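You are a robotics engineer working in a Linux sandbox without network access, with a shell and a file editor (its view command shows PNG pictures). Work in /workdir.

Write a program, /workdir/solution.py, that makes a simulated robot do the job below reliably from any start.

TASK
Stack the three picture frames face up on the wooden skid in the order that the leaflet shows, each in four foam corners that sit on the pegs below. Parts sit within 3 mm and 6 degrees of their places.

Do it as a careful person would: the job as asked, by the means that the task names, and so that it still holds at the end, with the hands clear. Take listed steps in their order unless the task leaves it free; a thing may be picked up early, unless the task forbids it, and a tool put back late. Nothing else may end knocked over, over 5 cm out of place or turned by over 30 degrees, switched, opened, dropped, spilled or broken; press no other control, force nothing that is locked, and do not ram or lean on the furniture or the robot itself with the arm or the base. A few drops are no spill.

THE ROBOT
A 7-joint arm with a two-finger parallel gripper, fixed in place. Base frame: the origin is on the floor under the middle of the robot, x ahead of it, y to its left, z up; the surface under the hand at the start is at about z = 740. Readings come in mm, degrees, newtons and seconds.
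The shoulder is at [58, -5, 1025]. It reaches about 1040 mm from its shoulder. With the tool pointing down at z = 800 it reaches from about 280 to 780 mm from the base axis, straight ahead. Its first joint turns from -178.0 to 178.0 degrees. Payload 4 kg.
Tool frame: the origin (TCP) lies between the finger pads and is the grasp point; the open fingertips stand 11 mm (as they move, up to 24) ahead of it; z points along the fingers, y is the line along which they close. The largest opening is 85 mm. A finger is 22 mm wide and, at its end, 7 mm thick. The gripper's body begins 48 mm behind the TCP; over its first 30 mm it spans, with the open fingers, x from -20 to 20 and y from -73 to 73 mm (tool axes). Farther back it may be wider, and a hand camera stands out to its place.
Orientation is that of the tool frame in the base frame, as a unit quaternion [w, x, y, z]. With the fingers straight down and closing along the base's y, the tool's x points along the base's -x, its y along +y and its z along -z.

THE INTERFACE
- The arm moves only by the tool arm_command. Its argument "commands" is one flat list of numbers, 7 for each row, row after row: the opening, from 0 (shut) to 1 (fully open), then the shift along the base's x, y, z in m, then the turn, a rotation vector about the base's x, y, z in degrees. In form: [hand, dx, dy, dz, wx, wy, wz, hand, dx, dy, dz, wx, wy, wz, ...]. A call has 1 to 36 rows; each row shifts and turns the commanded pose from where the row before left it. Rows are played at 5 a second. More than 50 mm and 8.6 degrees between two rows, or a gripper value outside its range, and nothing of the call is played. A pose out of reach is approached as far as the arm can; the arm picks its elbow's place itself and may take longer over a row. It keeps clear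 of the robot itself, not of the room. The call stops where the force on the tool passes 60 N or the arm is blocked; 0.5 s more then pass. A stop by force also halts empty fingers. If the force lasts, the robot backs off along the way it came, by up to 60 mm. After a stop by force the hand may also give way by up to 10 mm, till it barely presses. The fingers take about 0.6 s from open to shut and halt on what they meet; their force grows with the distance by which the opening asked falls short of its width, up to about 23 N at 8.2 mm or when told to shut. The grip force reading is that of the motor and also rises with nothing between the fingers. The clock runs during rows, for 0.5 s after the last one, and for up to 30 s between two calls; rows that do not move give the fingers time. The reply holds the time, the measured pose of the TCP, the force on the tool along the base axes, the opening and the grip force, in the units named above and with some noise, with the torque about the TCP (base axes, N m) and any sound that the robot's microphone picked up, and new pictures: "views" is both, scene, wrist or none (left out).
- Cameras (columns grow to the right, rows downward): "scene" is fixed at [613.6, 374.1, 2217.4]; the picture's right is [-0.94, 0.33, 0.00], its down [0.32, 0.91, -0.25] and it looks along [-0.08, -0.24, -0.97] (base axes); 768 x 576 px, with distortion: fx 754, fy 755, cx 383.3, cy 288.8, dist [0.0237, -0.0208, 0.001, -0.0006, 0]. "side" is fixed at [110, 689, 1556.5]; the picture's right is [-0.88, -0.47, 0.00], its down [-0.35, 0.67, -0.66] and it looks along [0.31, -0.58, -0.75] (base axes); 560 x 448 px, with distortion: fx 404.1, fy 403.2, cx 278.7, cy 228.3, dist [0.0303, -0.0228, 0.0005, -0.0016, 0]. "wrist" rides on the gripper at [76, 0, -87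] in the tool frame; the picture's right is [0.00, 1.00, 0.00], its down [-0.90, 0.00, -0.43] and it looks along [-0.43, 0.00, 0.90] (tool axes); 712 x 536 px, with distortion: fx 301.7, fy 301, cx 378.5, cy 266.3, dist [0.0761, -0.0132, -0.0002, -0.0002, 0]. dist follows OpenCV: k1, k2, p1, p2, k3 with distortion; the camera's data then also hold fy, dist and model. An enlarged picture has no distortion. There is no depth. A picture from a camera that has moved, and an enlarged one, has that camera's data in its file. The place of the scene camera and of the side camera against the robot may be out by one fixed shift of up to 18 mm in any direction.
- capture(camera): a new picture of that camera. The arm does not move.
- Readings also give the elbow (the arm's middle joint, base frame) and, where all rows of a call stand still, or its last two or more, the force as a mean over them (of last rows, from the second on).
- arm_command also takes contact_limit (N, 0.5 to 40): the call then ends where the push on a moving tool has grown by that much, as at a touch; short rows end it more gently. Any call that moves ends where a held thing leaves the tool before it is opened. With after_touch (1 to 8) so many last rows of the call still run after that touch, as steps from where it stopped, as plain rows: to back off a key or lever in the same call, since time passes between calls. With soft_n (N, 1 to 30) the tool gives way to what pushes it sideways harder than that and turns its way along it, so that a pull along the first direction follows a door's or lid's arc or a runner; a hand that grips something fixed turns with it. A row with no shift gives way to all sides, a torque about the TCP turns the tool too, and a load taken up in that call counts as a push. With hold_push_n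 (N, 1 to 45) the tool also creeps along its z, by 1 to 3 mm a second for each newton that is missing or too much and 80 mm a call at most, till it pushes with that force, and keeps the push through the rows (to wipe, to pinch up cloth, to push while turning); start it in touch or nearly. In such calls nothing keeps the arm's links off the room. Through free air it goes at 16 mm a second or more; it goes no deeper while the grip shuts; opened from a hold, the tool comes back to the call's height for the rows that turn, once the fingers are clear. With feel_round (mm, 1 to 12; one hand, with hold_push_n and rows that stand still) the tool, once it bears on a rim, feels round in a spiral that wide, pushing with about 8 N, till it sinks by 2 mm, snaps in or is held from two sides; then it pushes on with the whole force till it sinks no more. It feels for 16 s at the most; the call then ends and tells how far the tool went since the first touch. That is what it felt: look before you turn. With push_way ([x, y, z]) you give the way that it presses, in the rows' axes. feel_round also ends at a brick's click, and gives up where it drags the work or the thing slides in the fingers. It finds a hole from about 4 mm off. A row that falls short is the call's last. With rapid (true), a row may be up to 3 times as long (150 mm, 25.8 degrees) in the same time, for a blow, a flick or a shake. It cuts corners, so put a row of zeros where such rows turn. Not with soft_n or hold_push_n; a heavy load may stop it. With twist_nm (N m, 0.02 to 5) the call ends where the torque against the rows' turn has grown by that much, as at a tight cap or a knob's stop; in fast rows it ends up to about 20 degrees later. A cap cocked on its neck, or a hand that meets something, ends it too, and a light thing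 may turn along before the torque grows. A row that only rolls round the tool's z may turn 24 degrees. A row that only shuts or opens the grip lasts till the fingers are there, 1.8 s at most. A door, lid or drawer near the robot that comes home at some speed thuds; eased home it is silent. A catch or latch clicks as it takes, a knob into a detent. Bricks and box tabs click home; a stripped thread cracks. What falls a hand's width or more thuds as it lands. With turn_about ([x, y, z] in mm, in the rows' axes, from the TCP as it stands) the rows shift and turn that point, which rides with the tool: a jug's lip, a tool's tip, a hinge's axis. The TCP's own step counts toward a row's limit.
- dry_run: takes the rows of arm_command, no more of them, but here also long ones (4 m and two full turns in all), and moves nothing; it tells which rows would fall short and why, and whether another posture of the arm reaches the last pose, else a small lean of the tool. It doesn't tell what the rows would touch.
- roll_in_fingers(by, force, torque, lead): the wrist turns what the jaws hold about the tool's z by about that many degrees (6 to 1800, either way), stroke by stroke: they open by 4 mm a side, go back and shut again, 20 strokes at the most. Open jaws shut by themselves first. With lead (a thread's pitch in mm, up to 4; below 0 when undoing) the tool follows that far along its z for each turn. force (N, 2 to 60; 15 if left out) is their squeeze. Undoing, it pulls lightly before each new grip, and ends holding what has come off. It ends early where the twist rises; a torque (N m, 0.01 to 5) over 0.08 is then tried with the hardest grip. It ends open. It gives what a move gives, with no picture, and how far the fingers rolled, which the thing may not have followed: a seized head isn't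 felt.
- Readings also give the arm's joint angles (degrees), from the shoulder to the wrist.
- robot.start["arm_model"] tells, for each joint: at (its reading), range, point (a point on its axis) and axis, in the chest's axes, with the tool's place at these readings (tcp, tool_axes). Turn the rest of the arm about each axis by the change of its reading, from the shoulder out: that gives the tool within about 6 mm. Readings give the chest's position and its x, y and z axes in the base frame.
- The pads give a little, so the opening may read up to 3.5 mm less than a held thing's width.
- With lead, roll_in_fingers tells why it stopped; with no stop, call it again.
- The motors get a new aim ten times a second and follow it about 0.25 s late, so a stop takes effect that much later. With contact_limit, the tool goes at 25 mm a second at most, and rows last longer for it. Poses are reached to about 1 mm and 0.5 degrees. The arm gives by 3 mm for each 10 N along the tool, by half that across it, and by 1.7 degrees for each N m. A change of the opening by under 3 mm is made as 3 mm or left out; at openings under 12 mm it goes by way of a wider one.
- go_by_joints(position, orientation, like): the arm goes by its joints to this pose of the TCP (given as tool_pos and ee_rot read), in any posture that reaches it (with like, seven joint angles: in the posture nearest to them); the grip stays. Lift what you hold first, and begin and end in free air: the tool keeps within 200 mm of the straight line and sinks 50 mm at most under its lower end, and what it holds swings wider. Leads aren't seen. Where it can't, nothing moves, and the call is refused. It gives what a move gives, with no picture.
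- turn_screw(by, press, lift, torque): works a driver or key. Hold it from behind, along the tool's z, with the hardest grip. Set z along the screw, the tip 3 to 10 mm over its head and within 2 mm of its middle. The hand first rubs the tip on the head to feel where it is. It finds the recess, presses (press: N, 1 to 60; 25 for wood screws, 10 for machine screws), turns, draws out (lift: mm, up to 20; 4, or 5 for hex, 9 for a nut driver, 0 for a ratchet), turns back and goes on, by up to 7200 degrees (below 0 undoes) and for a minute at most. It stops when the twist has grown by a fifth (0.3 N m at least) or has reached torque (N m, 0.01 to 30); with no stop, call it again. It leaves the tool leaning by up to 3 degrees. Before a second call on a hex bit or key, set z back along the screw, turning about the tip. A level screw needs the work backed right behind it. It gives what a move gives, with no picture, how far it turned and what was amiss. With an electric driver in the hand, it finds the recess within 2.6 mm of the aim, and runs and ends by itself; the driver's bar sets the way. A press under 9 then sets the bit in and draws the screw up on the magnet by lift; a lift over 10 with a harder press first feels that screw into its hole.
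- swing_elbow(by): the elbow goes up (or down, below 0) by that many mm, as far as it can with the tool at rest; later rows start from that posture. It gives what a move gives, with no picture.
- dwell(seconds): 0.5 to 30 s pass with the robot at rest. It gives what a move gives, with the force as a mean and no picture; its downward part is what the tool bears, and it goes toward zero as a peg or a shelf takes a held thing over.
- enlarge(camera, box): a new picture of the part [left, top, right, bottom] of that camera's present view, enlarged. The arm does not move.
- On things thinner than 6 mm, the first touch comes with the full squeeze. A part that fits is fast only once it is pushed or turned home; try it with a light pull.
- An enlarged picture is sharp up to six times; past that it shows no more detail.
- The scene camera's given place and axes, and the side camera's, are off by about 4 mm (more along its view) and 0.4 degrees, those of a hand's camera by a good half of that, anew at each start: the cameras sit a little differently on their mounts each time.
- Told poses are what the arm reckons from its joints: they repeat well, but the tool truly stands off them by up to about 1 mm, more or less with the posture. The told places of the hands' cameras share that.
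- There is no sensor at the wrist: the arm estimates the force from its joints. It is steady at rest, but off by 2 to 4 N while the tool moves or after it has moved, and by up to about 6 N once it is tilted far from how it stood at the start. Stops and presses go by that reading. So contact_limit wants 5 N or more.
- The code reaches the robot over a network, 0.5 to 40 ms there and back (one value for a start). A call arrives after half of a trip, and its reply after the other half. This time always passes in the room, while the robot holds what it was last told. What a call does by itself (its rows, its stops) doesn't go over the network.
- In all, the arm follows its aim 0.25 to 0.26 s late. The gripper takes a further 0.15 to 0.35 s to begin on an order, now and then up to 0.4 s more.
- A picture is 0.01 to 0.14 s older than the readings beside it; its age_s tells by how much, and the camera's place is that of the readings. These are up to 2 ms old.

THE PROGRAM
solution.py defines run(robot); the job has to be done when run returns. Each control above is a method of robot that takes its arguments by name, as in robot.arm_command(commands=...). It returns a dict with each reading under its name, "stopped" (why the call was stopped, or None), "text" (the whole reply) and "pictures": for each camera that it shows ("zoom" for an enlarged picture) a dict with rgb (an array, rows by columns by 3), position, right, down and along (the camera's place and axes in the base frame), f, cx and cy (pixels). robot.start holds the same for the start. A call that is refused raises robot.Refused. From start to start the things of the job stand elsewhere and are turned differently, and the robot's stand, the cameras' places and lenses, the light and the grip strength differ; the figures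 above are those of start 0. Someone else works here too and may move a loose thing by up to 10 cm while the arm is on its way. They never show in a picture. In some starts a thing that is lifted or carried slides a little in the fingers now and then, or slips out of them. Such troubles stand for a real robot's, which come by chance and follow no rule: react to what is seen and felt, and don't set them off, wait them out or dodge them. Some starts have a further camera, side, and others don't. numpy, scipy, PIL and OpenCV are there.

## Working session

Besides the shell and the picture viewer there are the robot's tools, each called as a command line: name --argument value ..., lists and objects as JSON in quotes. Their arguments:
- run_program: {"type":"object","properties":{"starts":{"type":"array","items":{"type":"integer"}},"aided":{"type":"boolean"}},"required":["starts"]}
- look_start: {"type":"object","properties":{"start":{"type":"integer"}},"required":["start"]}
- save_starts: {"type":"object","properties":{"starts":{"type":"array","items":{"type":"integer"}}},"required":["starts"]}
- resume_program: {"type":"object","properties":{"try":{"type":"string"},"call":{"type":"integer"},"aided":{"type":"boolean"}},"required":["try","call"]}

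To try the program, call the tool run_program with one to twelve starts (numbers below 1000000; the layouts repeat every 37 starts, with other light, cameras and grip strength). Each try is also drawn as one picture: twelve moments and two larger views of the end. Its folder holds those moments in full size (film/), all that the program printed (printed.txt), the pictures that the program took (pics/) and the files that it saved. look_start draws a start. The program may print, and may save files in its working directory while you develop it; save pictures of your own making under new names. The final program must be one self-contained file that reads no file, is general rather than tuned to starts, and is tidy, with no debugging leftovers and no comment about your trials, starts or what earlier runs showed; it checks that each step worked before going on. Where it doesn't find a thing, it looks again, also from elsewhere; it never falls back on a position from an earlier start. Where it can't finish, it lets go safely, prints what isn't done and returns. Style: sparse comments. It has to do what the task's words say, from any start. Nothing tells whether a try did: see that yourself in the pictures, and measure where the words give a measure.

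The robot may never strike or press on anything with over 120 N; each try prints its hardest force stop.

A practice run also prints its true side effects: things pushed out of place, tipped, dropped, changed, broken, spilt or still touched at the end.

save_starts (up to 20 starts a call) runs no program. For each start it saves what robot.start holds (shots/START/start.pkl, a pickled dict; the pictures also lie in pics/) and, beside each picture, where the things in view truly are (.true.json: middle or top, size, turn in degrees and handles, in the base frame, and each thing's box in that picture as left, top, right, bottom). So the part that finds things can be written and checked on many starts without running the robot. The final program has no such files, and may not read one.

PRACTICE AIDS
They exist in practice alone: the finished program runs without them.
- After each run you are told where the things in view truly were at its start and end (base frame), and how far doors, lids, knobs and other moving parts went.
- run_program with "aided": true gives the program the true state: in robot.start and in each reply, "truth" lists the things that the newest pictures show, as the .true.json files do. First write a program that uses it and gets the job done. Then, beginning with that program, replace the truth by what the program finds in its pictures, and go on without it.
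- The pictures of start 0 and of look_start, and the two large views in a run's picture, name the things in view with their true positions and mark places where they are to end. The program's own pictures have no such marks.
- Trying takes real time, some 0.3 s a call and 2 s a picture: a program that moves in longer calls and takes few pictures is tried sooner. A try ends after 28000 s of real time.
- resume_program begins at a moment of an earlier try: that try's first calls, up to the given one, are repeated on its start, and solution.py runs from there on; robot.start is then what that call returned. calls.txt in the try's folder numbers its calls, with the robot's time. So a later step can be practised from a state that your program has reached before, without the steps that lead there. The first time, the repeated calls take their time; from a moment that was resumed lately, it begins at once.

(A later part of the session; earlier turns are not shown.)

```bash
cd /workdir; cat src/g_*.py
```

```text
# ---------------------------------------------------------------- the table and what is on it

class Thing:
    """While there is doubt about a thing, it counts as missing, but the hand still keeps clear of it."""

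    def __init__(self, shape, T, name, doubt=0):
        self.shape, self.T, self.name, self.doubt = shape, T, name, doubt
        self.failed_grips = []

    @property
    def centre(self):
        return apply(self.T, self.shape.middle)

    @property
    def bounds(self):
        return apply(self.T, self.shape.vertices)

    @property
    def posed(self):
        return self.shape, self.T


def bearing(point):
    return heading(point[:2] - SHOULDER[:2])


def at_bearing(azimuth, radius, height):
    return SHOULDER * [1, 1, 0] + rot("z", azimuth) @ [radius, 0, height]


def within_reach(point):
    return 170 < norm((point - SHOULDER)[:2]) < 1000


def padded(points, by):
    return (points[:, None] + box((-by, by), (-by, by), [0])).reshape(-1, 3)


def eyes_over(point, height, offsets):
    """Camera places over a point, shifted outward and to the left as seen from the robot."""
    return [[*point[:2], height] + rot("z", bearing(point)) @ [*offset, 0] for offset in offsets]


def gap_between(shape, A, B):
    return norm(apply(A, shape.vertices) - apply(B, shape.vertices)).max()


def sits_at(shape, T, seat):
    return norm((T - seat)[:3, 3]) < 2.7 and gap_between(shape, T, seat) < 4


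class Bench:
    """Knows where the things are and moves the hand among them."""

    def __init__(self, arm):
        self.arm = arm
        self.loose, self.placed, self.ground = [], [], []
        self.stack = self.leaflet = None
        self.held = self.in_hand = self.grasp = None
        self.searches = 0

    def obstacles(self, *without):
        things = [thing for thing in (*self.loose, self.stack, self.leaflet) if thing and thing not in without]
        return [thing.posed for thing in things] + [(COLUMN, pose(p=SHOULDER))]

    def doubtful(self):
        return [thing for thing in self.loose if thing.doubt]

    def screens(self, *without):
        """What may hide a thing from the camera."""
        held = [(self.held.shape, self.arm.tool @ self.in_hand)] if self.held else []
        return self.obstacles(*without, *self.doubtful()) + held

    def named(self, name):
        return [thing for thing in self.loose if thing.name == name]

    def missing(self):
        things = (*self.loose, *self.placed, self.stack, self.held)
        known = [thing.name for thing in things if thing and not thing.doubt]
        return collections.Counter(["skid", *PARTS]) - collections.Counter(known)

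    def set_placed(self, parts):
        """The parts' poses are in the skid's frame. Pictures of the stack are matched with its top parts."""
        self.placed = parts
        self.stack.shape = Shape()
        self.stack.shape.add_shape(SKID, pose(), True)
        for part in parts:
            self.stack.shape.add_shape(*part.posed, part.T[2, 3] >= parts[-1].T[2, 3] - CORNER_HEIGHT)

    def add_to_stack(self, part, slot):
        self.loose.remove(part)
        self.set_placed([*self.placed, Thing(part.shape, slot, part.name)])

    def loosen(self, parts):
        """These placed parts and all that are above them count as loose again."""
        lowest = min(part.T[2, 3] for part in parts)
        freed = [part for part in self.placed if part in parts or part.T[2, 3] > lowest]
        self.loose += [Thing(part.shape, self.stack.T @ part.T, part.name, part.doubt) for part in freed]
        self.set_placed([part for part in self.placed if part not in freed])

    def is_on_stack(self, thing):
        x, y, z = apply(inverse(self.stack.T) @ thing.T, thing.shape.points).T
        return bool(np.any((np.abs(x) < 98) & (np.abs(y) < 78) & (z > 0)))

    def room(self, tool, points, obstacles):
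        if joints_for(tool) is None:
            return -np.inf
        return min(clearance(apply(tool, points), obstacles), clearance(forearm_points(tool), obstacles) - 50)

    def load_points(self):
        points = hand_shape(round(self.arm.opening)).points
        return np.vstack([points, apply(self.in_hand, self.held.shape.points[::3])]) if self.held else points

    def route(self, goal):
        points, obstacles = self.load_points(), self.obstacles()
        ends = [(tool, clearance(apply(tool, points), obstacles) - 1.5) for tool in (self.arm.tool, goal)]
        lowest = min(TABLE + 55, *(apply(tool, points)[:, 2].min() - 3 for tool, _ in ends))

        def is_safe(tool):
            margin = min(15, *(room + 0.1 * max(0, norm((tool - end)[:2, 3]) - 30) for end, room in ends))
            return apply(tool, points)[:, 2].min() >= lowest and self.room(tool, points, obstacles) >= margin

        for path in routes(self.arm.tool, goal):
            if all(joints_for(tool) is not None for tool in path[1:]) and all(map(is_safe, path[1:])):
                return path
        raise NoWay("there is no clear way")

    def move(self, path, **options):
        stopped = self.arm.follow(path, **options)
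        self.check_hold()
        return stopped

    def check_hold(self):
        if self.held and not self.arm.is_gripping():
            part, self.held = self.held, None
            raise Trouble(f"the {title(part.name)} slipped out of the fingers")

    def rise(self, by):
        self.move([from_polar(raised(to_polar(self.arm.tool), self.arm.tool[2, 3] + by))])

    def travel(self, goal):
        for _ in range(3):
            if self.move(self.route(goal)):
                raise Trouble("the arm was stopped on its way")
            self.mind_elbow(not self.arm.is_at(goal))
            if self.arm.is_at(goal):
                return
        raise NoWay("the arm did not arrive")

    def mind_elbow(self, stuck):
        """Brings an elbow that has drifted aside back up; the hand dips meanwhile."""
        drift = abs(self.arm.joints[2])
        if stuck or drift > 22:
            dip = min(8 + 0.012 * drift ** 2, 65)
            spare = min(self.room(self.arm.tool, self.load_points(), self.obstacles()),
                        apply(self.arm.tool, self.load_points())[:, 2].min() - TABLE - BOARD)
            if spare < dip and (stuck or drift > 45):
                self.rise(dip)
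            elif spare < dip:
                return
            self.arm.go_by_joints(self.arm.tool)
            self.check_hold()

    def look_from(self, target, eyes, rolls=(90, -90, 45, -45, 0, 130, -130)):
        """Goes to the first viewpoint that can be reached."""
        for eye, roll in itertools.product(eyes, rolls):
            tool = self.arm.viewpoint(target, eye, bearing(eye) + roll)
            if self.room(tool, self.load_points(), self.obstacles()) > 15:
                with contextlib.suppress(NoWay):
                    self.travel(tool)
                    return True
        return False


class Lookout(Bench):
    """Finds and measures the things with the hand's camera."""

    def shows(self, view, thing):
        others = self.screens(thing, self.stack, *self.loose) if thing is self.stack else self.screens(thing)
        return view.sees(padded(thing.centre[None], 0.5 * thing.shape.radius), others).all()

    def is_gone(self, view, thing):
        return self.shows(view, thing) and search(view, thing.shape, [thing.T], 10, 2.0, 1)[0][0] < 0.22

    def scan(self, thorough=False):
        """Brings the list of things up to date from where the camera is."""
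        view = self.arm.look()
        self.loose = [thing for thing in self.loose if not self.is_gone(view, thing)]
        span = min(view.eye[2] - TABLE, 420)
        if not self.stack:
            self.find_skid(view, span)
        elif self.is_gone(view, self.stack):
            self.measure_stack(view)
        for thing in self.doubtful():
            if view.sees(padded(thing.centre[None], 0.4 * thing.shape.radius), self.screens(self.stack)).all():
                self.locate(thing)
        self.find_frames(view, span)
        spots = [spot for spot in pale_spots(view, view.eye, 1.3 * span, TABLE + 23)
                 if self.is_unexplained(view, spot) and not self.find_corner(view, spot)]
        if thorough:
            self.find_tumbled(view, spots)

    def admit(self, view, shape, fit, doubt):
        """Lists a part if its colour and its place agree; it takes over from doubtful ones there."""
        name = name_by_colour(view, shape, fit.T, self.screens())
        points = apply(fit.T, shape.points)
        if not name or fit.share < 0.25 or points[:, 2].min() < TABLE - 12:
            return False
        former = [thing for thing in self.named(name)
                  if shape is FRAME or thing.doubt and clearance(points, [thing.posed]) < -3]
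        if (not (shape is CORNER or former or name in self.missing())
                or clearance(points, self.screens(self.leaflet, *former)) < -5):
            return False
        self.loose = [thing for thing in self.loose if thing not in former] + [Thing(shape, fit.T, name, doubt)]
        return True

    def wide_search(self, view, shape, height, span, least):
        guesses = turned(pose(p=[*view.eye[:2], height]), range(0, 180, 3))
        for score, T in search(view, shape, guesses, span, 3.0, 4):
            if score > least and within_reach(T[:3, 3]):
                yield refine(view, shape, T, (8, 4, 2), (10, 10, 3, 2, 2, 5))

    def find_skid(self, view, span):
        for rough in self.wide_search(view, SKID, TABLE + SKID_HEIGHT, span, 0.5):
            close = self.arm.zoom(padded(apply(rough.T, SKID.vertices), 10))
            fit = refine(close, SKID, rough.T, (8, 4, 2, 1.5), (10, 10, 4, 1, 1, 5))
            if fit.support > 0.55 and fit.share > 0.6:
                self.stack = Thing(SKID, fit.T, "skid")
                return

    def measure_stack(self, view):
        """Finds the stack at or near its last place; returns whether it did."""
        shape, options = self.stack.shape, dict(slack=(8, 8, 1, 0.2, 0.2, 4), others=self.screens(self.stack))
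        fit = refine(view, shape, self.stack.T, (5, 2.5, 1.5), **options)
        if fit.support < 0.55:
            found = search(view, shape, turned(self.stack.T, range(-90, 90, 3)), 130, 3.0, 4)
            fit = max([fit] + [refine(view, shape, T, (8, 4, 2, 1.5), **options) for _, T in found],
                      key=lambda fit: fit.share * (fit.support - 0.25))
        if fit.support < 0.37 or fit.share < 0.08:
            return False
        self.stack.T = fit.T
        return True

    def find_frames(self, view, span):
        for fit in self.wide_search(view, FRAME, TABLE + BOARD, span, 0.62):
            if fit.support > 0.35 and all(thing.doubt or norm((fit.T - thing.T)[:2, 3]) > 15 for thing in self.loose):
                self.admit(view, FRAME, fit, 0)

    def is_unexplained(self, view, spot):
        return (within_reach(spot) and view.sees(spot[None], self.screens())[0]
                and all(thing.doubt or norm((thing.centre - spot)[:2]) > 32 for thing in self.named("corner"))
                and foam_share(view, padded(spot[None], 5)) > 0.4)

    def find_corner(self, view, spot):
        guesses = turned(pose(p=[*spot[:2], TABLE + BOARD / 2]), range(0, 360, 10))
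        score, T = search(view, CORNER, guesses, 26, 2.0, 1)[0]
        if score < 0.36:
            return False
        close = self.arm.zoom(padded(apply(T, CORNER.vertices), 15))
        fit = fits_near(close, CORNER, turned(T, range(0, 360, 10)), 10, 1.5, self.screens())[0]
        return fit.support > 0.6 and self.admit(close, CORNER, fit, int(fit.support < 0.67 or fit.share < 0.45))

    def find_tumbled(self, view, spots):
        """Searches for missing parts that lie any way up, on the table or on the stack."""
        middle = view.eye + view.camera[:3, 2] * (TABLE - view.eye[2]) / view.camera[2, 2]
        table = [TABLE + BOARD / 2]
        regions = [(CORNER, spot, 26, table) for spot in spots[:4]] + [(FRAME, middle, 150, table)]
        if self.stack and self.shows(view, self.stack):
            levels = np.arange(self.stack.T[2, 3], self.stack.bounds[:, 2].max(), CORNER_HEIGHT)
            regions += [(shape, self.stack.centre, 110, levels) for shape in (CORNER, FRAME)]
        for shape, centre, span, levels in regions:
            if set(self.missing()) & set(["corner"] if shape is CORNER else COLOURS):
                self.inspect(shape, np.array([[*centre[:2], level] for level in levels]), span)

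    def inspect(self, shape, places, span):
        view = self.arm.zoom(padded(places + 20 * UP, span + shape.radius))
        fits = tumbled_fits(view, shape, places, span, self.screens())
        return any(fit.support > 0.58 and self.admit(view, shape, fit, 1) for fit in fits)

    def locate(self, thing):
        """Measures a loose part anew. Doubt ends when two views agree, and a part that stays in doubt is struck off."""
        view = self.arm.zoom(padded(thing.bounds, 15))
        shape, others = thing.shape, self.screens(thing)
        turns = range(0, 360, 10) if shape is CORNER else range(-15, 16, 3)
        fit = fits_near(view, shape, turned(thing.T, turns, shape.middle), 16, 2.0, others)[0]
        if thing.doubt or fit.support < 0.62:
            place = np.array([*thing.centre[:2], thing.bounds[:, 2].min()])
            fit = max(fit, tumbled_fits(view, shape, [place], 16, others)[0], key=merit)
        found = fit.support > 0.55 and name_by_colour(view, shape, fit.T, others) == thing.name
        agrees = np.abs(shape.distance(apply(inverse(thing.T) @ fit.T, shape.points))).max() < 9
        thing.doubt = 0 if found and (agrees or not thing.doubt) else thing.doubt + 1
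        if found:
            thing.T = fit.T
        if thing.doubt > 3:
            self.loose.remove(thing)

    def survey(self):
        """Sweeps over the table, again and from other places, till nothing is missing."""
        for sweep, (radius, height, rolls) in enumerate(((480, 1150, (90, 60)), (600, 1150, (-90, -60)),
                                                         (380, 1150, (60, 90)), (680, 1130, (0, 30)))):
            bearings = list(np.arange(-120, 121, 24) + 8 * sweep)
            while self.missing():
                here = bearing(self.arm.tool[:3, 3])
                things = [thing for thing in (*self.loose, self.stack) if thing and not thing.doubt]
                known = [bearing(point) for point in [*self.ground, *(thing.centre for thing in things)]] or [here]
                beyond = 24 + 10 * sweep
                ahead = [a for a in bearings if min(known) - beyond <= a <= max(known) + beyond]
                if not ahead:
                    break
                azimuth = min(ahead, key=lambda a: abs(a - here) + abs(a - np.median(known)) / 2)
                bearings.remove(azimuth)
                eye = at_bearing(azimuth, radius, height)
                if self.look_from(at_bearing(azimuth, radius + 40 * sweep, TABLE), [eye], rolls):
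                    self.scan(thorough=sweep > 0)

    def look_around(self, place):
        """Searches for what is missing or in doubt, first round a place and then everywhere."""
        offsets = [(0, 0), (-110, 0), (0, 130), (90, 0), (0, -130)]
        for _ in offsets:
            if not self.missing():
                return
            spot = self.doubtful()[-1].centre if self.doubtful() else np.array([*place[:2], TABLE + 30])
            eyes = eyes_over(spot, 1110, [offsets[self.searches % len(offsets)], (-160, 0), (-260, 0)])
            rolls = (-1) ** self.searches * np.array([90, 45, -90, -45, 0])
            self.searches += 1
            if self.look_from(spot, eyes, rolls):
                self.scan(thorough=True)
        self.survey()

    def stack_views(self):
        """Goes from one viewpoint over the stack to the next and measures the stack, even if it has been moved."""
        for offset in ((0, 0), (-40, 90), (-40, -90), (-90, 0)):
            centre = self.stack.centre
            eyes = eyes_over(centre, centre[2] + 330, [offset])
            if self.look_from(centre, eyes) and self.measure_stack(self.arm.look()):
                yield

    def find_stack(self):
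        for _ in self.stack_views():
            return
        raise Trouble("the skid cannot be found")

    def check_stack(self):
        """Whether the placed parts are still in their places; it takes several views to rule one out."""
        suspects, against = self.placed, collections.Counter()
        for _ in self.stack_views():
            view = self.arm.zoom(padded(self.stack.bounds, 10))
            for part in suspects:
                seat = self.stack.T @ part.T
                others = [(other.shape, self.stack.T @ other.T) for other in self.placed if other is not part]
                fit = refine(view, part.shape, seat, (4, 2, 1.5), (3, 3, 1.5, 2, 2, 4), self.screens(self.stack) + others)
                if fit.share > 0.3:
                    against[part] += 1 if fit.support < 0.4 or gap_between(part.shape, fit.T, seat) > 4.5 else -9
            suspects = [part for part in suspects if against[part] > 0]
            if not suspects:
                return True
        if not against:
            raise Trouble("the skid cannot be found")
        astray = [part for part in suspects if against[part] > 1]
        for part in astray:
            part.doubt = 1
        if astray:
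            self.loosen(astray)
        return not astray

    def calibrate(self):
        """Finds how the camera really sits on the hand."""
        views, tools = [], []
        centre = self.stack.T[:3, 3]
        for roll in (90, 0, -90):
            if self.look_from(centre, eyes_over(centre, centre[2] + 330, ((0, 0), (-60, 0), (-120, 0))), [roll]):
                views.append(self.arm.zoom(padded(self.stack.bounds, 15)))
                tools.append(self.arm.tool)
        if len(views) > 1:
            mount, skid, support = fit_mount(views, tools, self.arm.mount, self.stack.T)
            if support > 0.55:
                self.arm.mount, self.stack.T = mount, skid
                return True
        return False

    def read_leaflet(self):
        """The frames' colours from the bottom up."""
        behind = bearing(self.stack.T[:3, 3])
        for turn, height in itertools.product((0, 20, -20, 45, -45), (1210, 1270)):
            azimuth = behind + turn
            target = self.leaflet.centre if self.leaflet else at_bearing(azimuth, 760, TABLE + 130)
            if not self.look_from(target, [at_bearing(azimuth, radius, height) for radius in (370, 420)]):
                continue
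            view = self.arm.look()
            facing = pose(rot("z", azimuth), at_bearing(azimuth, 700, TABLE))
            guesses = turned(facing, sorted(np.arange(-50, 51, 2.5), key=abs))
            T = search(view, LEAFLET, guesses, 240, 6.0, 1)[0][1]
            fit = refine(view, LEAFLET, T, (16, 8, 4, 2), (20, 20, 3, 0.5, 1, 5), axes=T[:3, :3])
            if fit.support < 0.6 or fit.share < 0.6:
                continue
            self.leaflet = Thing(LEAFLET, fit.T, "leaflet")
            patches = [step_patch(fit.T, *step) for step in LEAFLET_STEPS]
            close = self.arm.zoom(np.vstack(patches))
            order = [ink_colour(close, patch) for patch in patches]
            if set(order) == set(COLOURS):
                return order
        raise Trouble("the leaflet could not be read")

    def measure_held(self, view):
        """Updates the held part's pose in the hand; returns how far it had slid, or None if it is unclear."""
        shape, tool = self.held.shape, self.arm.tool
        before = tool @ self.in_hand
        options = dict(slack=(6, 2, 6, 4, 8, 4), axes=tool[:3, :3], soft=self.grasp.soft)
        fit = refine(view, shape, before, (4, 2, 1), **options)
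        if fit.support < 0.62:
            grip = pose(p=(0, 0, finger_reach(self.grasp.width) - 11))
            slides = [tool @ grip @ pose(rot("y", angle), (x, 0, z)) @ inverse(grip) @ self.in_hand
                      for angle in (0, -12, 12, -25, 25) for x in (0, -7, 7) for z in (0, 7)]
            fit = max((refine(view, shape, T, (5, 3, 1), **options) for T in slides), key=lambda fit: fit.support)
        if fit.support < 0.45:
            return None
        self.in_hand = inverse(tool) @ fit.T
        return gap_between(shape, fit.T, before)
```

```bash
cd /workdir; cat src/h_*.py hooks.py lg.sh
```

```text
# ---------------------------------------------------------------- the job

LIFT, HOVER = 60.0, 54.0
TOUCH = 6.0
STEEPEST = 58.0
PATIENCE = 10

Plan = collections.namedtuple("Plan", "grasp tool slot helps")


def hover_over(seat, in_hand, shape):
    """The tool pose from which one picture shows both the held part and its seat."""
    tool = seat @ inverse(in_hand)
    return shifted(tool, HOVER * UP - (45 if shape is CORNER else 25) * unit(tool[:3, 0] * [1, 1, 0]))


def turns_needed(shape, T):
    return min(RESTS[shape], key=lambda rest: T[2, :3] @ unit(np.array(rest[0], float)))[1]


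def next_rest(shape, in_hand, width):
    """The best side on which the hand can set down a part that it holds like this."""
    for down, turns in RESTS[shape]:
        tool = resting(shape, down, np.zeros(3)) @ inverse(in_hand)
        if lean_of(tool) <= STEEPEST and apply(tool, hand_shape(round(width)).points)[:, 2].min() > 0:
            return down, turns, lean_of(tool)
    return None, 3, 0


def are_alike(A, B):
    step = difference(A, B)
    return norm(step[:3]) < 12 and norm(step[3:]) < 25


class Job(Lookout):
    def options(self, thing, slots):
        """Grasps within reach, the best first. One without a slot serves to put the part down in a better way."""
        found = []
        turns = turns_needed(*thing.posed)
        for grasp in GRASPS[thing.shape]:
            tool = thing.T @ grasp.tool
            if lean_of(tool) > STEEPEST or joints_for(tool) is None:
                continue
            cost = (sum(map(strain, [*way_out(tool)[::2], shifted(tool, LIFT * UP)]))
                    + grasp.cost + lean_of(tool) / 6 + norm(difference(self.arm.tool, tool)[3:]) / 120
                    + 8 * sum(are_alike(tool, failed) for failed in thing.failed_grips))
            in_hand = inverse(grasp.tool)
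            if lean_of(grasp.tool) <= 21:
                for slot in slots:
                    seat = self.stack.T @ slot
                    total = cost + strain(seat @ grasp.tool) + strain(hover_over(seat, in_hand, thing.shape))
                    found.append((total, Plan(grasp, tool, slot, True)))
            _, after, lean = next_rest(thing.shape, in_hand, grasp.width)
            helps = after < max(turns, 1)
            found.append((cost + 60 - 40 * helps + 20 * after + (lean / 20) ** 2, Plan(grasp, tool, None, helps)))
        return [plan for cost, plan in sorted(found, key=lambda item: item[0]) if cost < np.inf]

    def can_seat(self, part, grasp, in_hand, seat):
        wide, shut = hand_shape(round(grasp.opening)).points, hand_shape(round(grasp.width)).points
        others = self.obstacles(part)
        return (self.room(seat @ inverse(in_hand), wide, others) > 1.5
                and self.room(hover_over(seat, in_hand, part.shape), shut, others) > 8)

    def is_clear(self, thing, plan):
        grasp, tool, slot, _ = plan
        wide, shut = hand_shape(round(grasp.opening)).points, hand_shape(round(grasp.width)).points
        others = self.obstacles(thing)
        return (apply(tool, shut)[:, 2].min() > thing.bounds[:, 2].min() + 1.5
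                and all(self.room(stop, wide, [thing.posed, *others]) > 2.5 for stop in way_out(tool))
                and self.room(shifted(tool, LIFT * UP), shut, others) > 2.5
                and (slot is None or self.can_seat(thing, grasp, inverse(grasp.tool), self.stack.T @ slot)))

    def plan(self, thing, slots):
        points = apply(thing.T, thing.shape.points)
        if any(clearance(points + up * UP, self.obstacles(thing, self.leaflet)) < -5 for up in (15, 30, 45)):
            return None
        return next((plan for plan in self.options(thing, slots) if self.is_clear(thing, plan)), None)

    def choose(self, name, slots):
        """The next part to pick up, its plan and the slots it is wanted for. Strays on the stack come first."""
        strays = sorted(filter(self.is_on_stack, self.loose), key=lambda thing: -thing.centre[2])
        for thing in strays:
            wanted = slots if len(strays) == 1 and thing.name == name else []
            if plan := self.plan(thing, wanted):
                return thing, plan, wanted
        if self.placed and not all(thing.doubt for thing in strays):
            self.loosen(self.placed[-1:])
            return self.choose(name, [])
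        things = sorted(self.named(name), key=lambda thing: (thing.doubt, len(thing.failed_grips),
                                                             norm(thing.centre - self.stack.centre)))
        for thing in things:
            if plan := self.plan(thing, slots):
                return thing, plan, slots
        for thing in things:
            thing.doubt = max(thing.doubt, 1)
        raise Trouble(f"no {title(name)} can be taken")

    def fetch(self, name, slots):
        """Picks up a part; returns the slot that it is held for, if any."""
        thing, plan, slots = self.choose(name, slots)
        for _ in range(4):
            thing.failed_grips.append(plan.tool)
            self.arm.set_opening(plan.grasp.opening)
            self.travel(way_out(plan.tool)[-1])
            self.scan()
            if thing in self.loose:
                self.locate(thing)
            if thing.doubt or thing not in self.loose:
                raise Trouble(f"the {title(thing.name)} is not where it was")
            thing.failed_grips.pop()
            plan = self.plan(thing, slots)
            if not plan:
                break
            step = difference(self.arm.tool, way_out(plan.tool)[-1])
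            if norm(step[:3]) < 30 and norm(step[3:]) < 20:
                self.take(thing, plan.grasp, plan.tool)
                return plan.slot
        raise Trouble(f"the {title(thing.name)} cannot be taken as it lies")

    def take(self, thing, grasp, tool):
        self.arm.asked = grasp.opening
        self.move(way_out(tool)[-1:])
        self.move(way_out(tool)[1::-1], pace=5, contact_limit=TOUCH)
        if norm(difference(self.arm.tool, tool)[:3]) < 5:
            self.arm.set_opening(grasp.width + 4)
            self.arm.set_opening(grasp.grip)
            if self.arm.is_gripping() and abs(self.arm.opening - grasp.width) < 3.5:
                over = self.stack.bounds[:, 2].max() + 20 - thing.bounds[:, 2].min() if self.is_on_stack(thing) else 0
                self.loose.remove(thing)
                self.held, self.grasp, self.in_hand = thing, grasp, inverse(grasp.tool)
                thing.failed_grips = []
                self.move([shifted(self.arm.tool, max(LIFT, over) * UP)], pace=20)
                return
            self.arm.set_opening(grasp.opening)
        thing.failed_grips.append(tool)
        thing.doubt = 1
        self.move(way_out(self.arm.tool)[1:], pace=15)
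        raise Trouble(f"the grip on the {title(thing.name)} failed")

    def held_bounds(self):
        return apply(self.arm.tool @ self.in_hand, self.held.shape.vertices)

    def find_seat(self, slot):
        """Measures the held part and what it is to sit on; returns its pose when seated."""
        shape = self.held.shape
        wide = self.arm.look()
        close = wide if shape is FRAME else self.arm.zoom(
            padded(np.vstack([self.held_bounds(), apply(self.stack.T @ slot, shape.vertices)]), 8))
        if self.measure_held(close) is None:
            raise Trouble(f"the {title(self.held.name)} cannot be made out in the hand")
        before = self.stack.T
        if not self.measure_stack(wide) or gap_between(SKID, before, self.stack.T) > 8:
            return None
        if shape is FRAME:
            return self.stack.T @ slot
        below, place = (SKID, pose()) if slot[2, 3] == 0 else (CORNER, shifted(slot, -CORNER_HEIGHT * UP))
        fit = refine(close, below, self.stack.T @ place, (2, 1), (1.5, 1.5, 0.7, 0.2, 0.2, 1), self.screens())
        if fit.share > 0.1 and fit.support < 0.4:
            raise Trouble("the corner's seat does not look as it should")
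        return fit.T @ inverse(place) @ slot

    def insert(self, slot):
        """Seats the held part; returns the tool pose from which it was lined up, and the seat."""
        for offset in ((0, 0), (0, 0), (0, 0), (-1, 0), (1, 0), (0, 1), (0, -1), (0, 0)):
            if not self.can_seat(self.held, self.grasp, self.in_hand, self.stack.T @ slot):
                break
            hover = hover_over(self.stack.T @ slot, self.in_hand, self.held.shape)
            self.travel(hover)
            seat = self.find_seat(slot)
            if seat is None:
                self.find_stack()
            elif (gap_between(self.held.shape, hover, hover_over(seat, self.in_hand, self.held.shape)) < 15
                  and self.can_seat(self.held, self.grasp, self.in_hand, seat)):
                if self.press_home(shifted(seat, rot("z", heading(hover[:, 0]))[:, :2] @ offset)):
                    return hover, seat
                self.move([shifted(self.arm.tool, UP * (hover - self.arm.tool)[2, 3])], pace=20)
        raise Trouble(f"the {title(self.held.name)} does not go into its place")

    def press_home(self, seat):
        above = UP * (12 if self.held.shape is CORNER else 28)
        goal = seat @ inverse(self.in_hand)
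        self.move([shifted(goal, HOVER * UP)], pace=20)
        if self.move([shifted(goal, above)], pace=5, contact_limit=TOUCH):
            return False
        slid = self.measure_held(self.arm.zoom(padded(self.held_bounds(), 8)))
        if slid is None or slid > 3.5:
            return False
        goal = seat @ inverse(self.in_hand)
        self.arm.settle(shifted(goal, above))
        self.check_hold()
        self.move([shifted(self.arm.tool, -UP * ((self.arm.tool - goal)[2, 3] + 2))], pace=3, contact_limit=TOUCH)
        return (self.arm.tool - goal)[2, 3] < 2.5

    def let_go(self):
        part, self.held = self.held, None
        part.T = self.arm.tool @ self.in_hand
        self.loose.append(part)
        self.arm.set_opening(self.grasp.opening)
        self.move([backed(self.arm.tool, 30), shifted(backed(self.arm.tool, 30), (HOVER - 30) * UP)], pace=15)
        return part

    def put(self, slot):
        hover, seat = self.insert(slot)
        part = self.let_go()
        self.move([hover])
        view = self.arm.zoom(padded(apply(seat, part.shape.vertices), 10))
        fit = refine(view, part.shape, seat, (4, 2, 1), (4, 4, 4, 4, 4, 4), self.screens(part), soft=self.grasp.soft)
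        if fit.support < 0.5 or not sits_at(part.shape, fit.T, seat):
            part.T, part.doubt = fit.T, 1
            raise Trouble(f"the {title(part.name)} does not sit in its place")
        self.add_to_stack(part, slot)

    def free_places(self, radius):
        """Spots with room for a part of that radius among the places where things stood, the handiest first."""
        hull = ConvexHull(self.ground).equations
        grid = level_grid(self.stack.centre, 24, 25.0).reshape(-1, 3) + UP * (TABLE + BOARD / 2)
        grid = grid[(grid[:, :2] @ hull[:, :2].T + hull[:, 2]).max(axis=1) < -0.65 * radius]
        obstacles = self.obstacles()
        spare = np.array([clearance(spot[None], obstacles, radius + 60) for spot in grid]) - radius
        cost = norm(grid - self.arm.tool[:3, 3]) + 2 * np.abs(norm((grid - SHOULDER)[:, :2]) - 540) - 6 * spare
        return grid[spare > -25][np.argsort(cost[spare > -25])]

    def can_rest(self, T):
        """Whether the held part can be left at this pose, and be taken from there to some purpose."""
        shape, wide = self.held.shape, hand_shape(round(self.grasp.opening)).points
        if (clearance(apply(T, shape.points), self.obstacles()) < 15
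                or any(self.room(stop, wide, self.obstacles()) < 10 for stop in way_out(T @ inverse(self.in_hand)))):
            return False
        plan = self.plan(Thing(shape, T, self.held.name), [])
        return plan is not None and plan.helps

    def resting_place(self):
        shape = self.held.shape
        down = next_rest(shape, self.in_hand, self.grasp.width)[0] or -(self.arm.tool @ self.in_hand)[2, :3]
        for spot in self.free_places(shape.radius)[:120:2]:
            tools = [T @ inverse(self.in_hand)
                     for T in turned(resting(shape, down, spot), range(0, 360, 20), shape.middle)]
            costs = [sum(map(strain, [*way_out(tool)[::2], shifted(tool, LIFT * UP)]))
                     + norm(difference(self.arm.tool, tool)[3:]) / 200 for tool in tools]
            for index in np.argsort(costs):
                if costs[index] < 3.5 and self.can_rest(tools[index] @ self.in_hand):
                    return tools[index]
        raise Trouble("there is no free place on the table")

    def set_down(self):
        """Puts the held part on a free spot."""
        for _ in range(3):
            tool = self.resting_place()
            self.travel(shifted(tool, LIFT * UP))
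            self.scan()
            slid = self.measure_held(self.arm.zoom(padded(self.held_bounds(), 8))) or 0
            if slid < 4 and clearance(apply(tool, self.load_points()), self.obstacles()) > 8:
                break
        self.move([shifted(tool, -8 * UP)], pace=5, contact_limit=TOUCH)
        self.let_go()

    def take_stock(self):
        """After a setback: finds what is missing and checks the stack."""
        place = self.arm.tool[:3, 3]
        self.rise(60)
        self.arm.set_opening(WIDE_OPEN)
        self.look_around(place)
        if not self.check_stack():
            self.look_around(self.stack.centre)

    def prepare(self):
        """Finds all things; returns the steps, each a part's name and the slots that suit it."""
        here = bearing(self.arm.tool[:3, 3])
        self.arm.follow([shifted(self.arm.tool, UP * max(0, 1070 - self.arm.tool[2, 3]))])
        self.arm.go_by_joints(self.arm.viewpoint(at_bearing(here, 480, TABLE), at_bearing(here, 480, 1150), here + 90))
        self.survey()
        if not self.stack:
            raise Trouble("the skid was not found")
        self.ground = np.vstack([thing.bounds[:, :2] for thing in (*self.loose, self.stack) if not thing.doubt])
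        steps = []
        for level, colour in enumerate(self.read_leaflet()):
            steps += [("corner", [slot]) for slot in corner_slots(level)]
            steps.append((colour, turned(frame_slot(level), (0, 180))))
        for _ in range(3):
            if self.calibrate():
                break
            self.find_stack()
        return steps

    def next_step(self, steps):
        """The first step that is not done; a loose part that is seen to sit in its slot counts as placed."""
        for name, slots in steps:
            if any(np.allclose(part.T[:3, 3], slots[0][:3, 3]) for part in self.placed):
                continue
            seated = [(thing, slot) for thing, slot in itertools.product(self.named(name), slots)
                      if not thing.doubt and sits_at(*thing.posed, self.stack.T @ slot)]
            if not seated:
                return name, slots
            self.add_to_stack(*seated[0])
        return None

    def work(self, steps):
        shaken, furthest, setbacks = False, 0, 0
        for _ in range(5 * len(steps)):
            try:
                if self.held:
                    self.set_down()
                if shaken:
                    self.take_stock()
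                    shaken = False
                if step := self.next_step(steps):
                    slot = self.fetch(*step)
                    if slot is not None:
                        self.put(slot)
                elif self.check_stack():
                    return
                else:
                    raise Trouble("a part has left its place")
            except Trouble as trouble:
                print(f"Setback: {trouble}.")
                shaken, setbacks = True, setbacks + 1
            if len(self.placed) > furthest:
                furthest, setbacks = len(self.placed), 0
            if setbacks > PATIENCE:
                break
        raise Trouble("there were too many setbacks")

    def stand_down(self):
        """Lets go safely and takes the hand away."""
        if self.held:
            with contextlib.suppress(Trouble):
                self.set_down()
        with contextlib.suppress(Trouble):
            if self.held:
                self.move([shifted(self.arm.tool, UP * (TABLE - self.held_bounds()[:, 2].min()))],
                          pace=5, contact_limit=TOUCH)
                self.let_go()
            self.rise(80)


def run(robot):
    job = Job(Arm(robot))
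    try:
        job.work(job.prepare())
        print("Done: the three frames are stacked.")
    except Trouble as trouble:
        job.stand_down()
        left = collections.Counter(PARTS) - collections.Counter(part.name for part in job.placed)
        print(f"Not done: {trouble}. Not in place:", ", ".join(f"{n} x {title(name)}" for name, n in left.items()))


# ================================================================ DEV HOOKS
import time, pickle, traceback, sys, os, re
np.set_printoptions(suppress=True, precision=1, linewidth=200)
_log = None
_S = {"n": 0, "arm": None, "calls": 0, "t0": time.time(), "clock": 0, "aided": False, "count": collections.Counter()}
def L(*a):
    global _log
    if _log is None: _log = open("log.txt", "w")
    print(f"[{_S['calls']:3d} {_S['clock']:6.1f} {time.process_time():5.0f}]", *a, file=_log, flush=True)
def ps(T): return f"{T[:3,3]} yaw {heading(T[:,0]):.1f} tilt {tilt_of(T):.1f}"
class _Robot:
    def __init__(s, r): s.r = r; s.start = r.start; s.Refused = r.Refused
    def __getattr__(s, name):
        f = getattr(s.r, name)
        def call(**k):
            try: out = f(**k)
            except s.r.Refused as e:
                L("REFUSED", name, e); raise
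            _S["calls"] += 1; _S["clock"] = out.get("clock", _S["clock"]); _S["truth"] = out.get("truth")
            if name not in ("capture", "enlarge"):
                extra = [l for l in out["text"].split("\n") if l and not any(l.startswith(x) for x in ("clock", "tool_pos", "ee_rot", "contact_f", "wrist_t", "opening", "grip_f", "joint a", "elbow", "chest", "mean f", "truth"))]
                L("  .", name[:5], len(k.get("commands", [])) // 7, np.array(out["tool_pos"]), "F", out["contact_force"], "op", out["opening"], out["grip_force"], np.array(out["joint angles"]).round().astype(int), " | ".join(extra)[:170])
            return out
        return call
_view_of = Arm.view_of
def view_of(s, picture):
    v = _view_of(s, picture); _S["n"] += 1; v.n = _S["n"]
    pic = {k: x for k, x in picture.items() if k != "rgb"}
    pic["png"] = cv2.imencode(".jpg", v.rgb, [cv2.IMWRITE_JPEG_QUALITY, 97, cv2.IMWRITE_JPEG_SAMPLING_FACTOR, cv2.IMWRITE_JPEG_SAMPLING_FACTOR_444])[1]
    j = _S.get("job")
    st = dict(loose=[(t.name, t.T) for t in j.loose], placed=[(t.name, t.T) for t in j.placed], stack=j.stack and j.stack.T, leaflet=j.leaflet and j.leaflet.T, held=j.held and j.held.name, in_hand=j.in_hand, width=j.grasp and j.grasp.width, ground=j.ground)
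    pickle.dump(dict(pic=pic, camera=v.camera, tool=s.tool, opening=s.opening, mount=s.mount, state=st, call=_S["calls"], truth=_S.get("truth")), open(f"v{v.n:03d}.pkl", "wb"))
    return v
Arm.view_of = view_of
_refine = refine
def refine(view, shape, T, *a, **k):
    F = _refine(view, shape, T, *a, **k)
    who = sys._getframe(1).f_code.co_name
    if who not in ("<listcomp>", "<genexpr>", "fits_near"):
        L("   fit", who, "v", view.n, f"sup {F.support:.2f} share {F.share:.2f}", ps(F.T), "d", difference(T, F.T))
    return F
_fits_near = fits_near
def fits_near(view, shape, guesses, *a, **k):
    Fs = _fits_near(view, shape, guesses, *a, **k); F = Fs[0]
    L("   best", sys._getframe(1).f_code.co_name, "v", view.n, "C" if shape is CORNER else "F", f"sup {F.support:.2f} share {F.share:.2f}", ps(F.T))
    return Fs
_fit_mount = fit_mount
def fit_mount(views, tools, mount, skid):
    r = _fit_mount(views, tools, mount, skid); L("   mount", np.round(difference(mount, r[0]), 2).tolist(), ps(r[1]), round(r[2], 2)); return r
def _show(x):
    if isinstance(x, Thing): return f"<{x.name}{'?'*x.doubt} {ps(x.T)}>"
    if isinstance(x, Plan): return f"<plan w{x.grasp.width} o{x.grasp.opening} c{x.grasp.cost:.1f} lean {lean_of(x.tool):.0f} roll {to_polar(x.tool)[3]:.0f} slot {None if x.slot is None else x.slot[:3,3]}>"
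    if isinstance(x, np.ndarray): return ps(x) if x.shape == (4, 4) else str(x)
    if isinstance(x, (list, tuple)): return "[" + ", ".join(_show(y) for y in x[:3]) + "]"
    if isinstance(x, Grasp): return f"w{x.width} o{x.opening} c{x.cost:.1f}"
    if isinstance(x, Shape): return 'C' if x is CORNER else 'F'
    if isinstance(x, View): return f"v{x.n}"
    return str(x)
def _wrap(cls, name):
    f = getattr(cls, name)
    def g(s, *a, **k):
        L(">", name, *[_show(x) for x in a]); _S["count"][name] += 1
        if _S["aided"] and "inject" in globals(): inject(s, name, _S["count"][name], *a)
        before = list(s.loose); doubt = name == 'locate' and a[0].doubt
        try: r = f(s, *a, **k)
        except Trouble as e:
            L("! TROUBLE in", name, e); raise
        if r is not None: L("<", name, _show(r))
        if name == "locate" and (a[0].doubt or doubt): L("  now", _show(a[0]))
        if name == "scan":
            if s.missing() or before != s.loose: L("  missing", dict(s.missing()), "GONE" if any(t not in s.loose for t in before) else "", *[_show(t) for t in before if t not in s.loose], "NEW" if any(t not in before for t in s.loose) else "", *[_show(t) for t in s.loose if t not in before])
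        return r
    setattr(cls, name, g)
for _n in "survey scan calibrate read_leaflet choose take put set_down press_home let_go inspect find_stack locate add_to_stack take_stock check_stack look_around loosen stand_down".split():
    if hasattr(Job, _n): _wrap(Job, _n)
_init = Job.__init__
def init(s, *a):
    _init(s, *a); _S["job"] = s
Job.__init__ = init
_print = print
def print(*a, **k):
    if "file" not in k: L("PRINT", *a)
    _print(*a, **k)
_run = run
def run(robot):
    _S["aided"] = "truth" in robot.start; L(os.getcwd(), "aided", _S["aided"])
    _S["key"] = np.round(robot.start["tool_pos"], 1).tolist(); L("key", _S["key"])
    try: _run(_Robot(robot))
    except Exception:
        print(traceback.format_exc()[-1500:])
    print("calls", _S["calls"], "clock", _S["clock"], "cpu", round(time.process_time()), "real", round(time.time() - _S["t0"]))
#!/bin/bash
# lg.sh RUN FROMCALL TOCALL : compact log
awk -v a=$2 -v b=$3 '{c=substr($0,2,3)+0; if(c>=a&&c<=b) print}' /workdir/runs/$1/log.txt | sed -E 's/joints allow a turn[^|]*(\| )?//; s/^\[ *([0-9]+) +([0-9.]+) +[0-9]+\]/\1 \2/; s/ +/ /g; s/stopped in row ([0-9]+): the force on the tool changed.*/TOUCH r\1/; s/arm_c/a/' | cut -c1-200
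```

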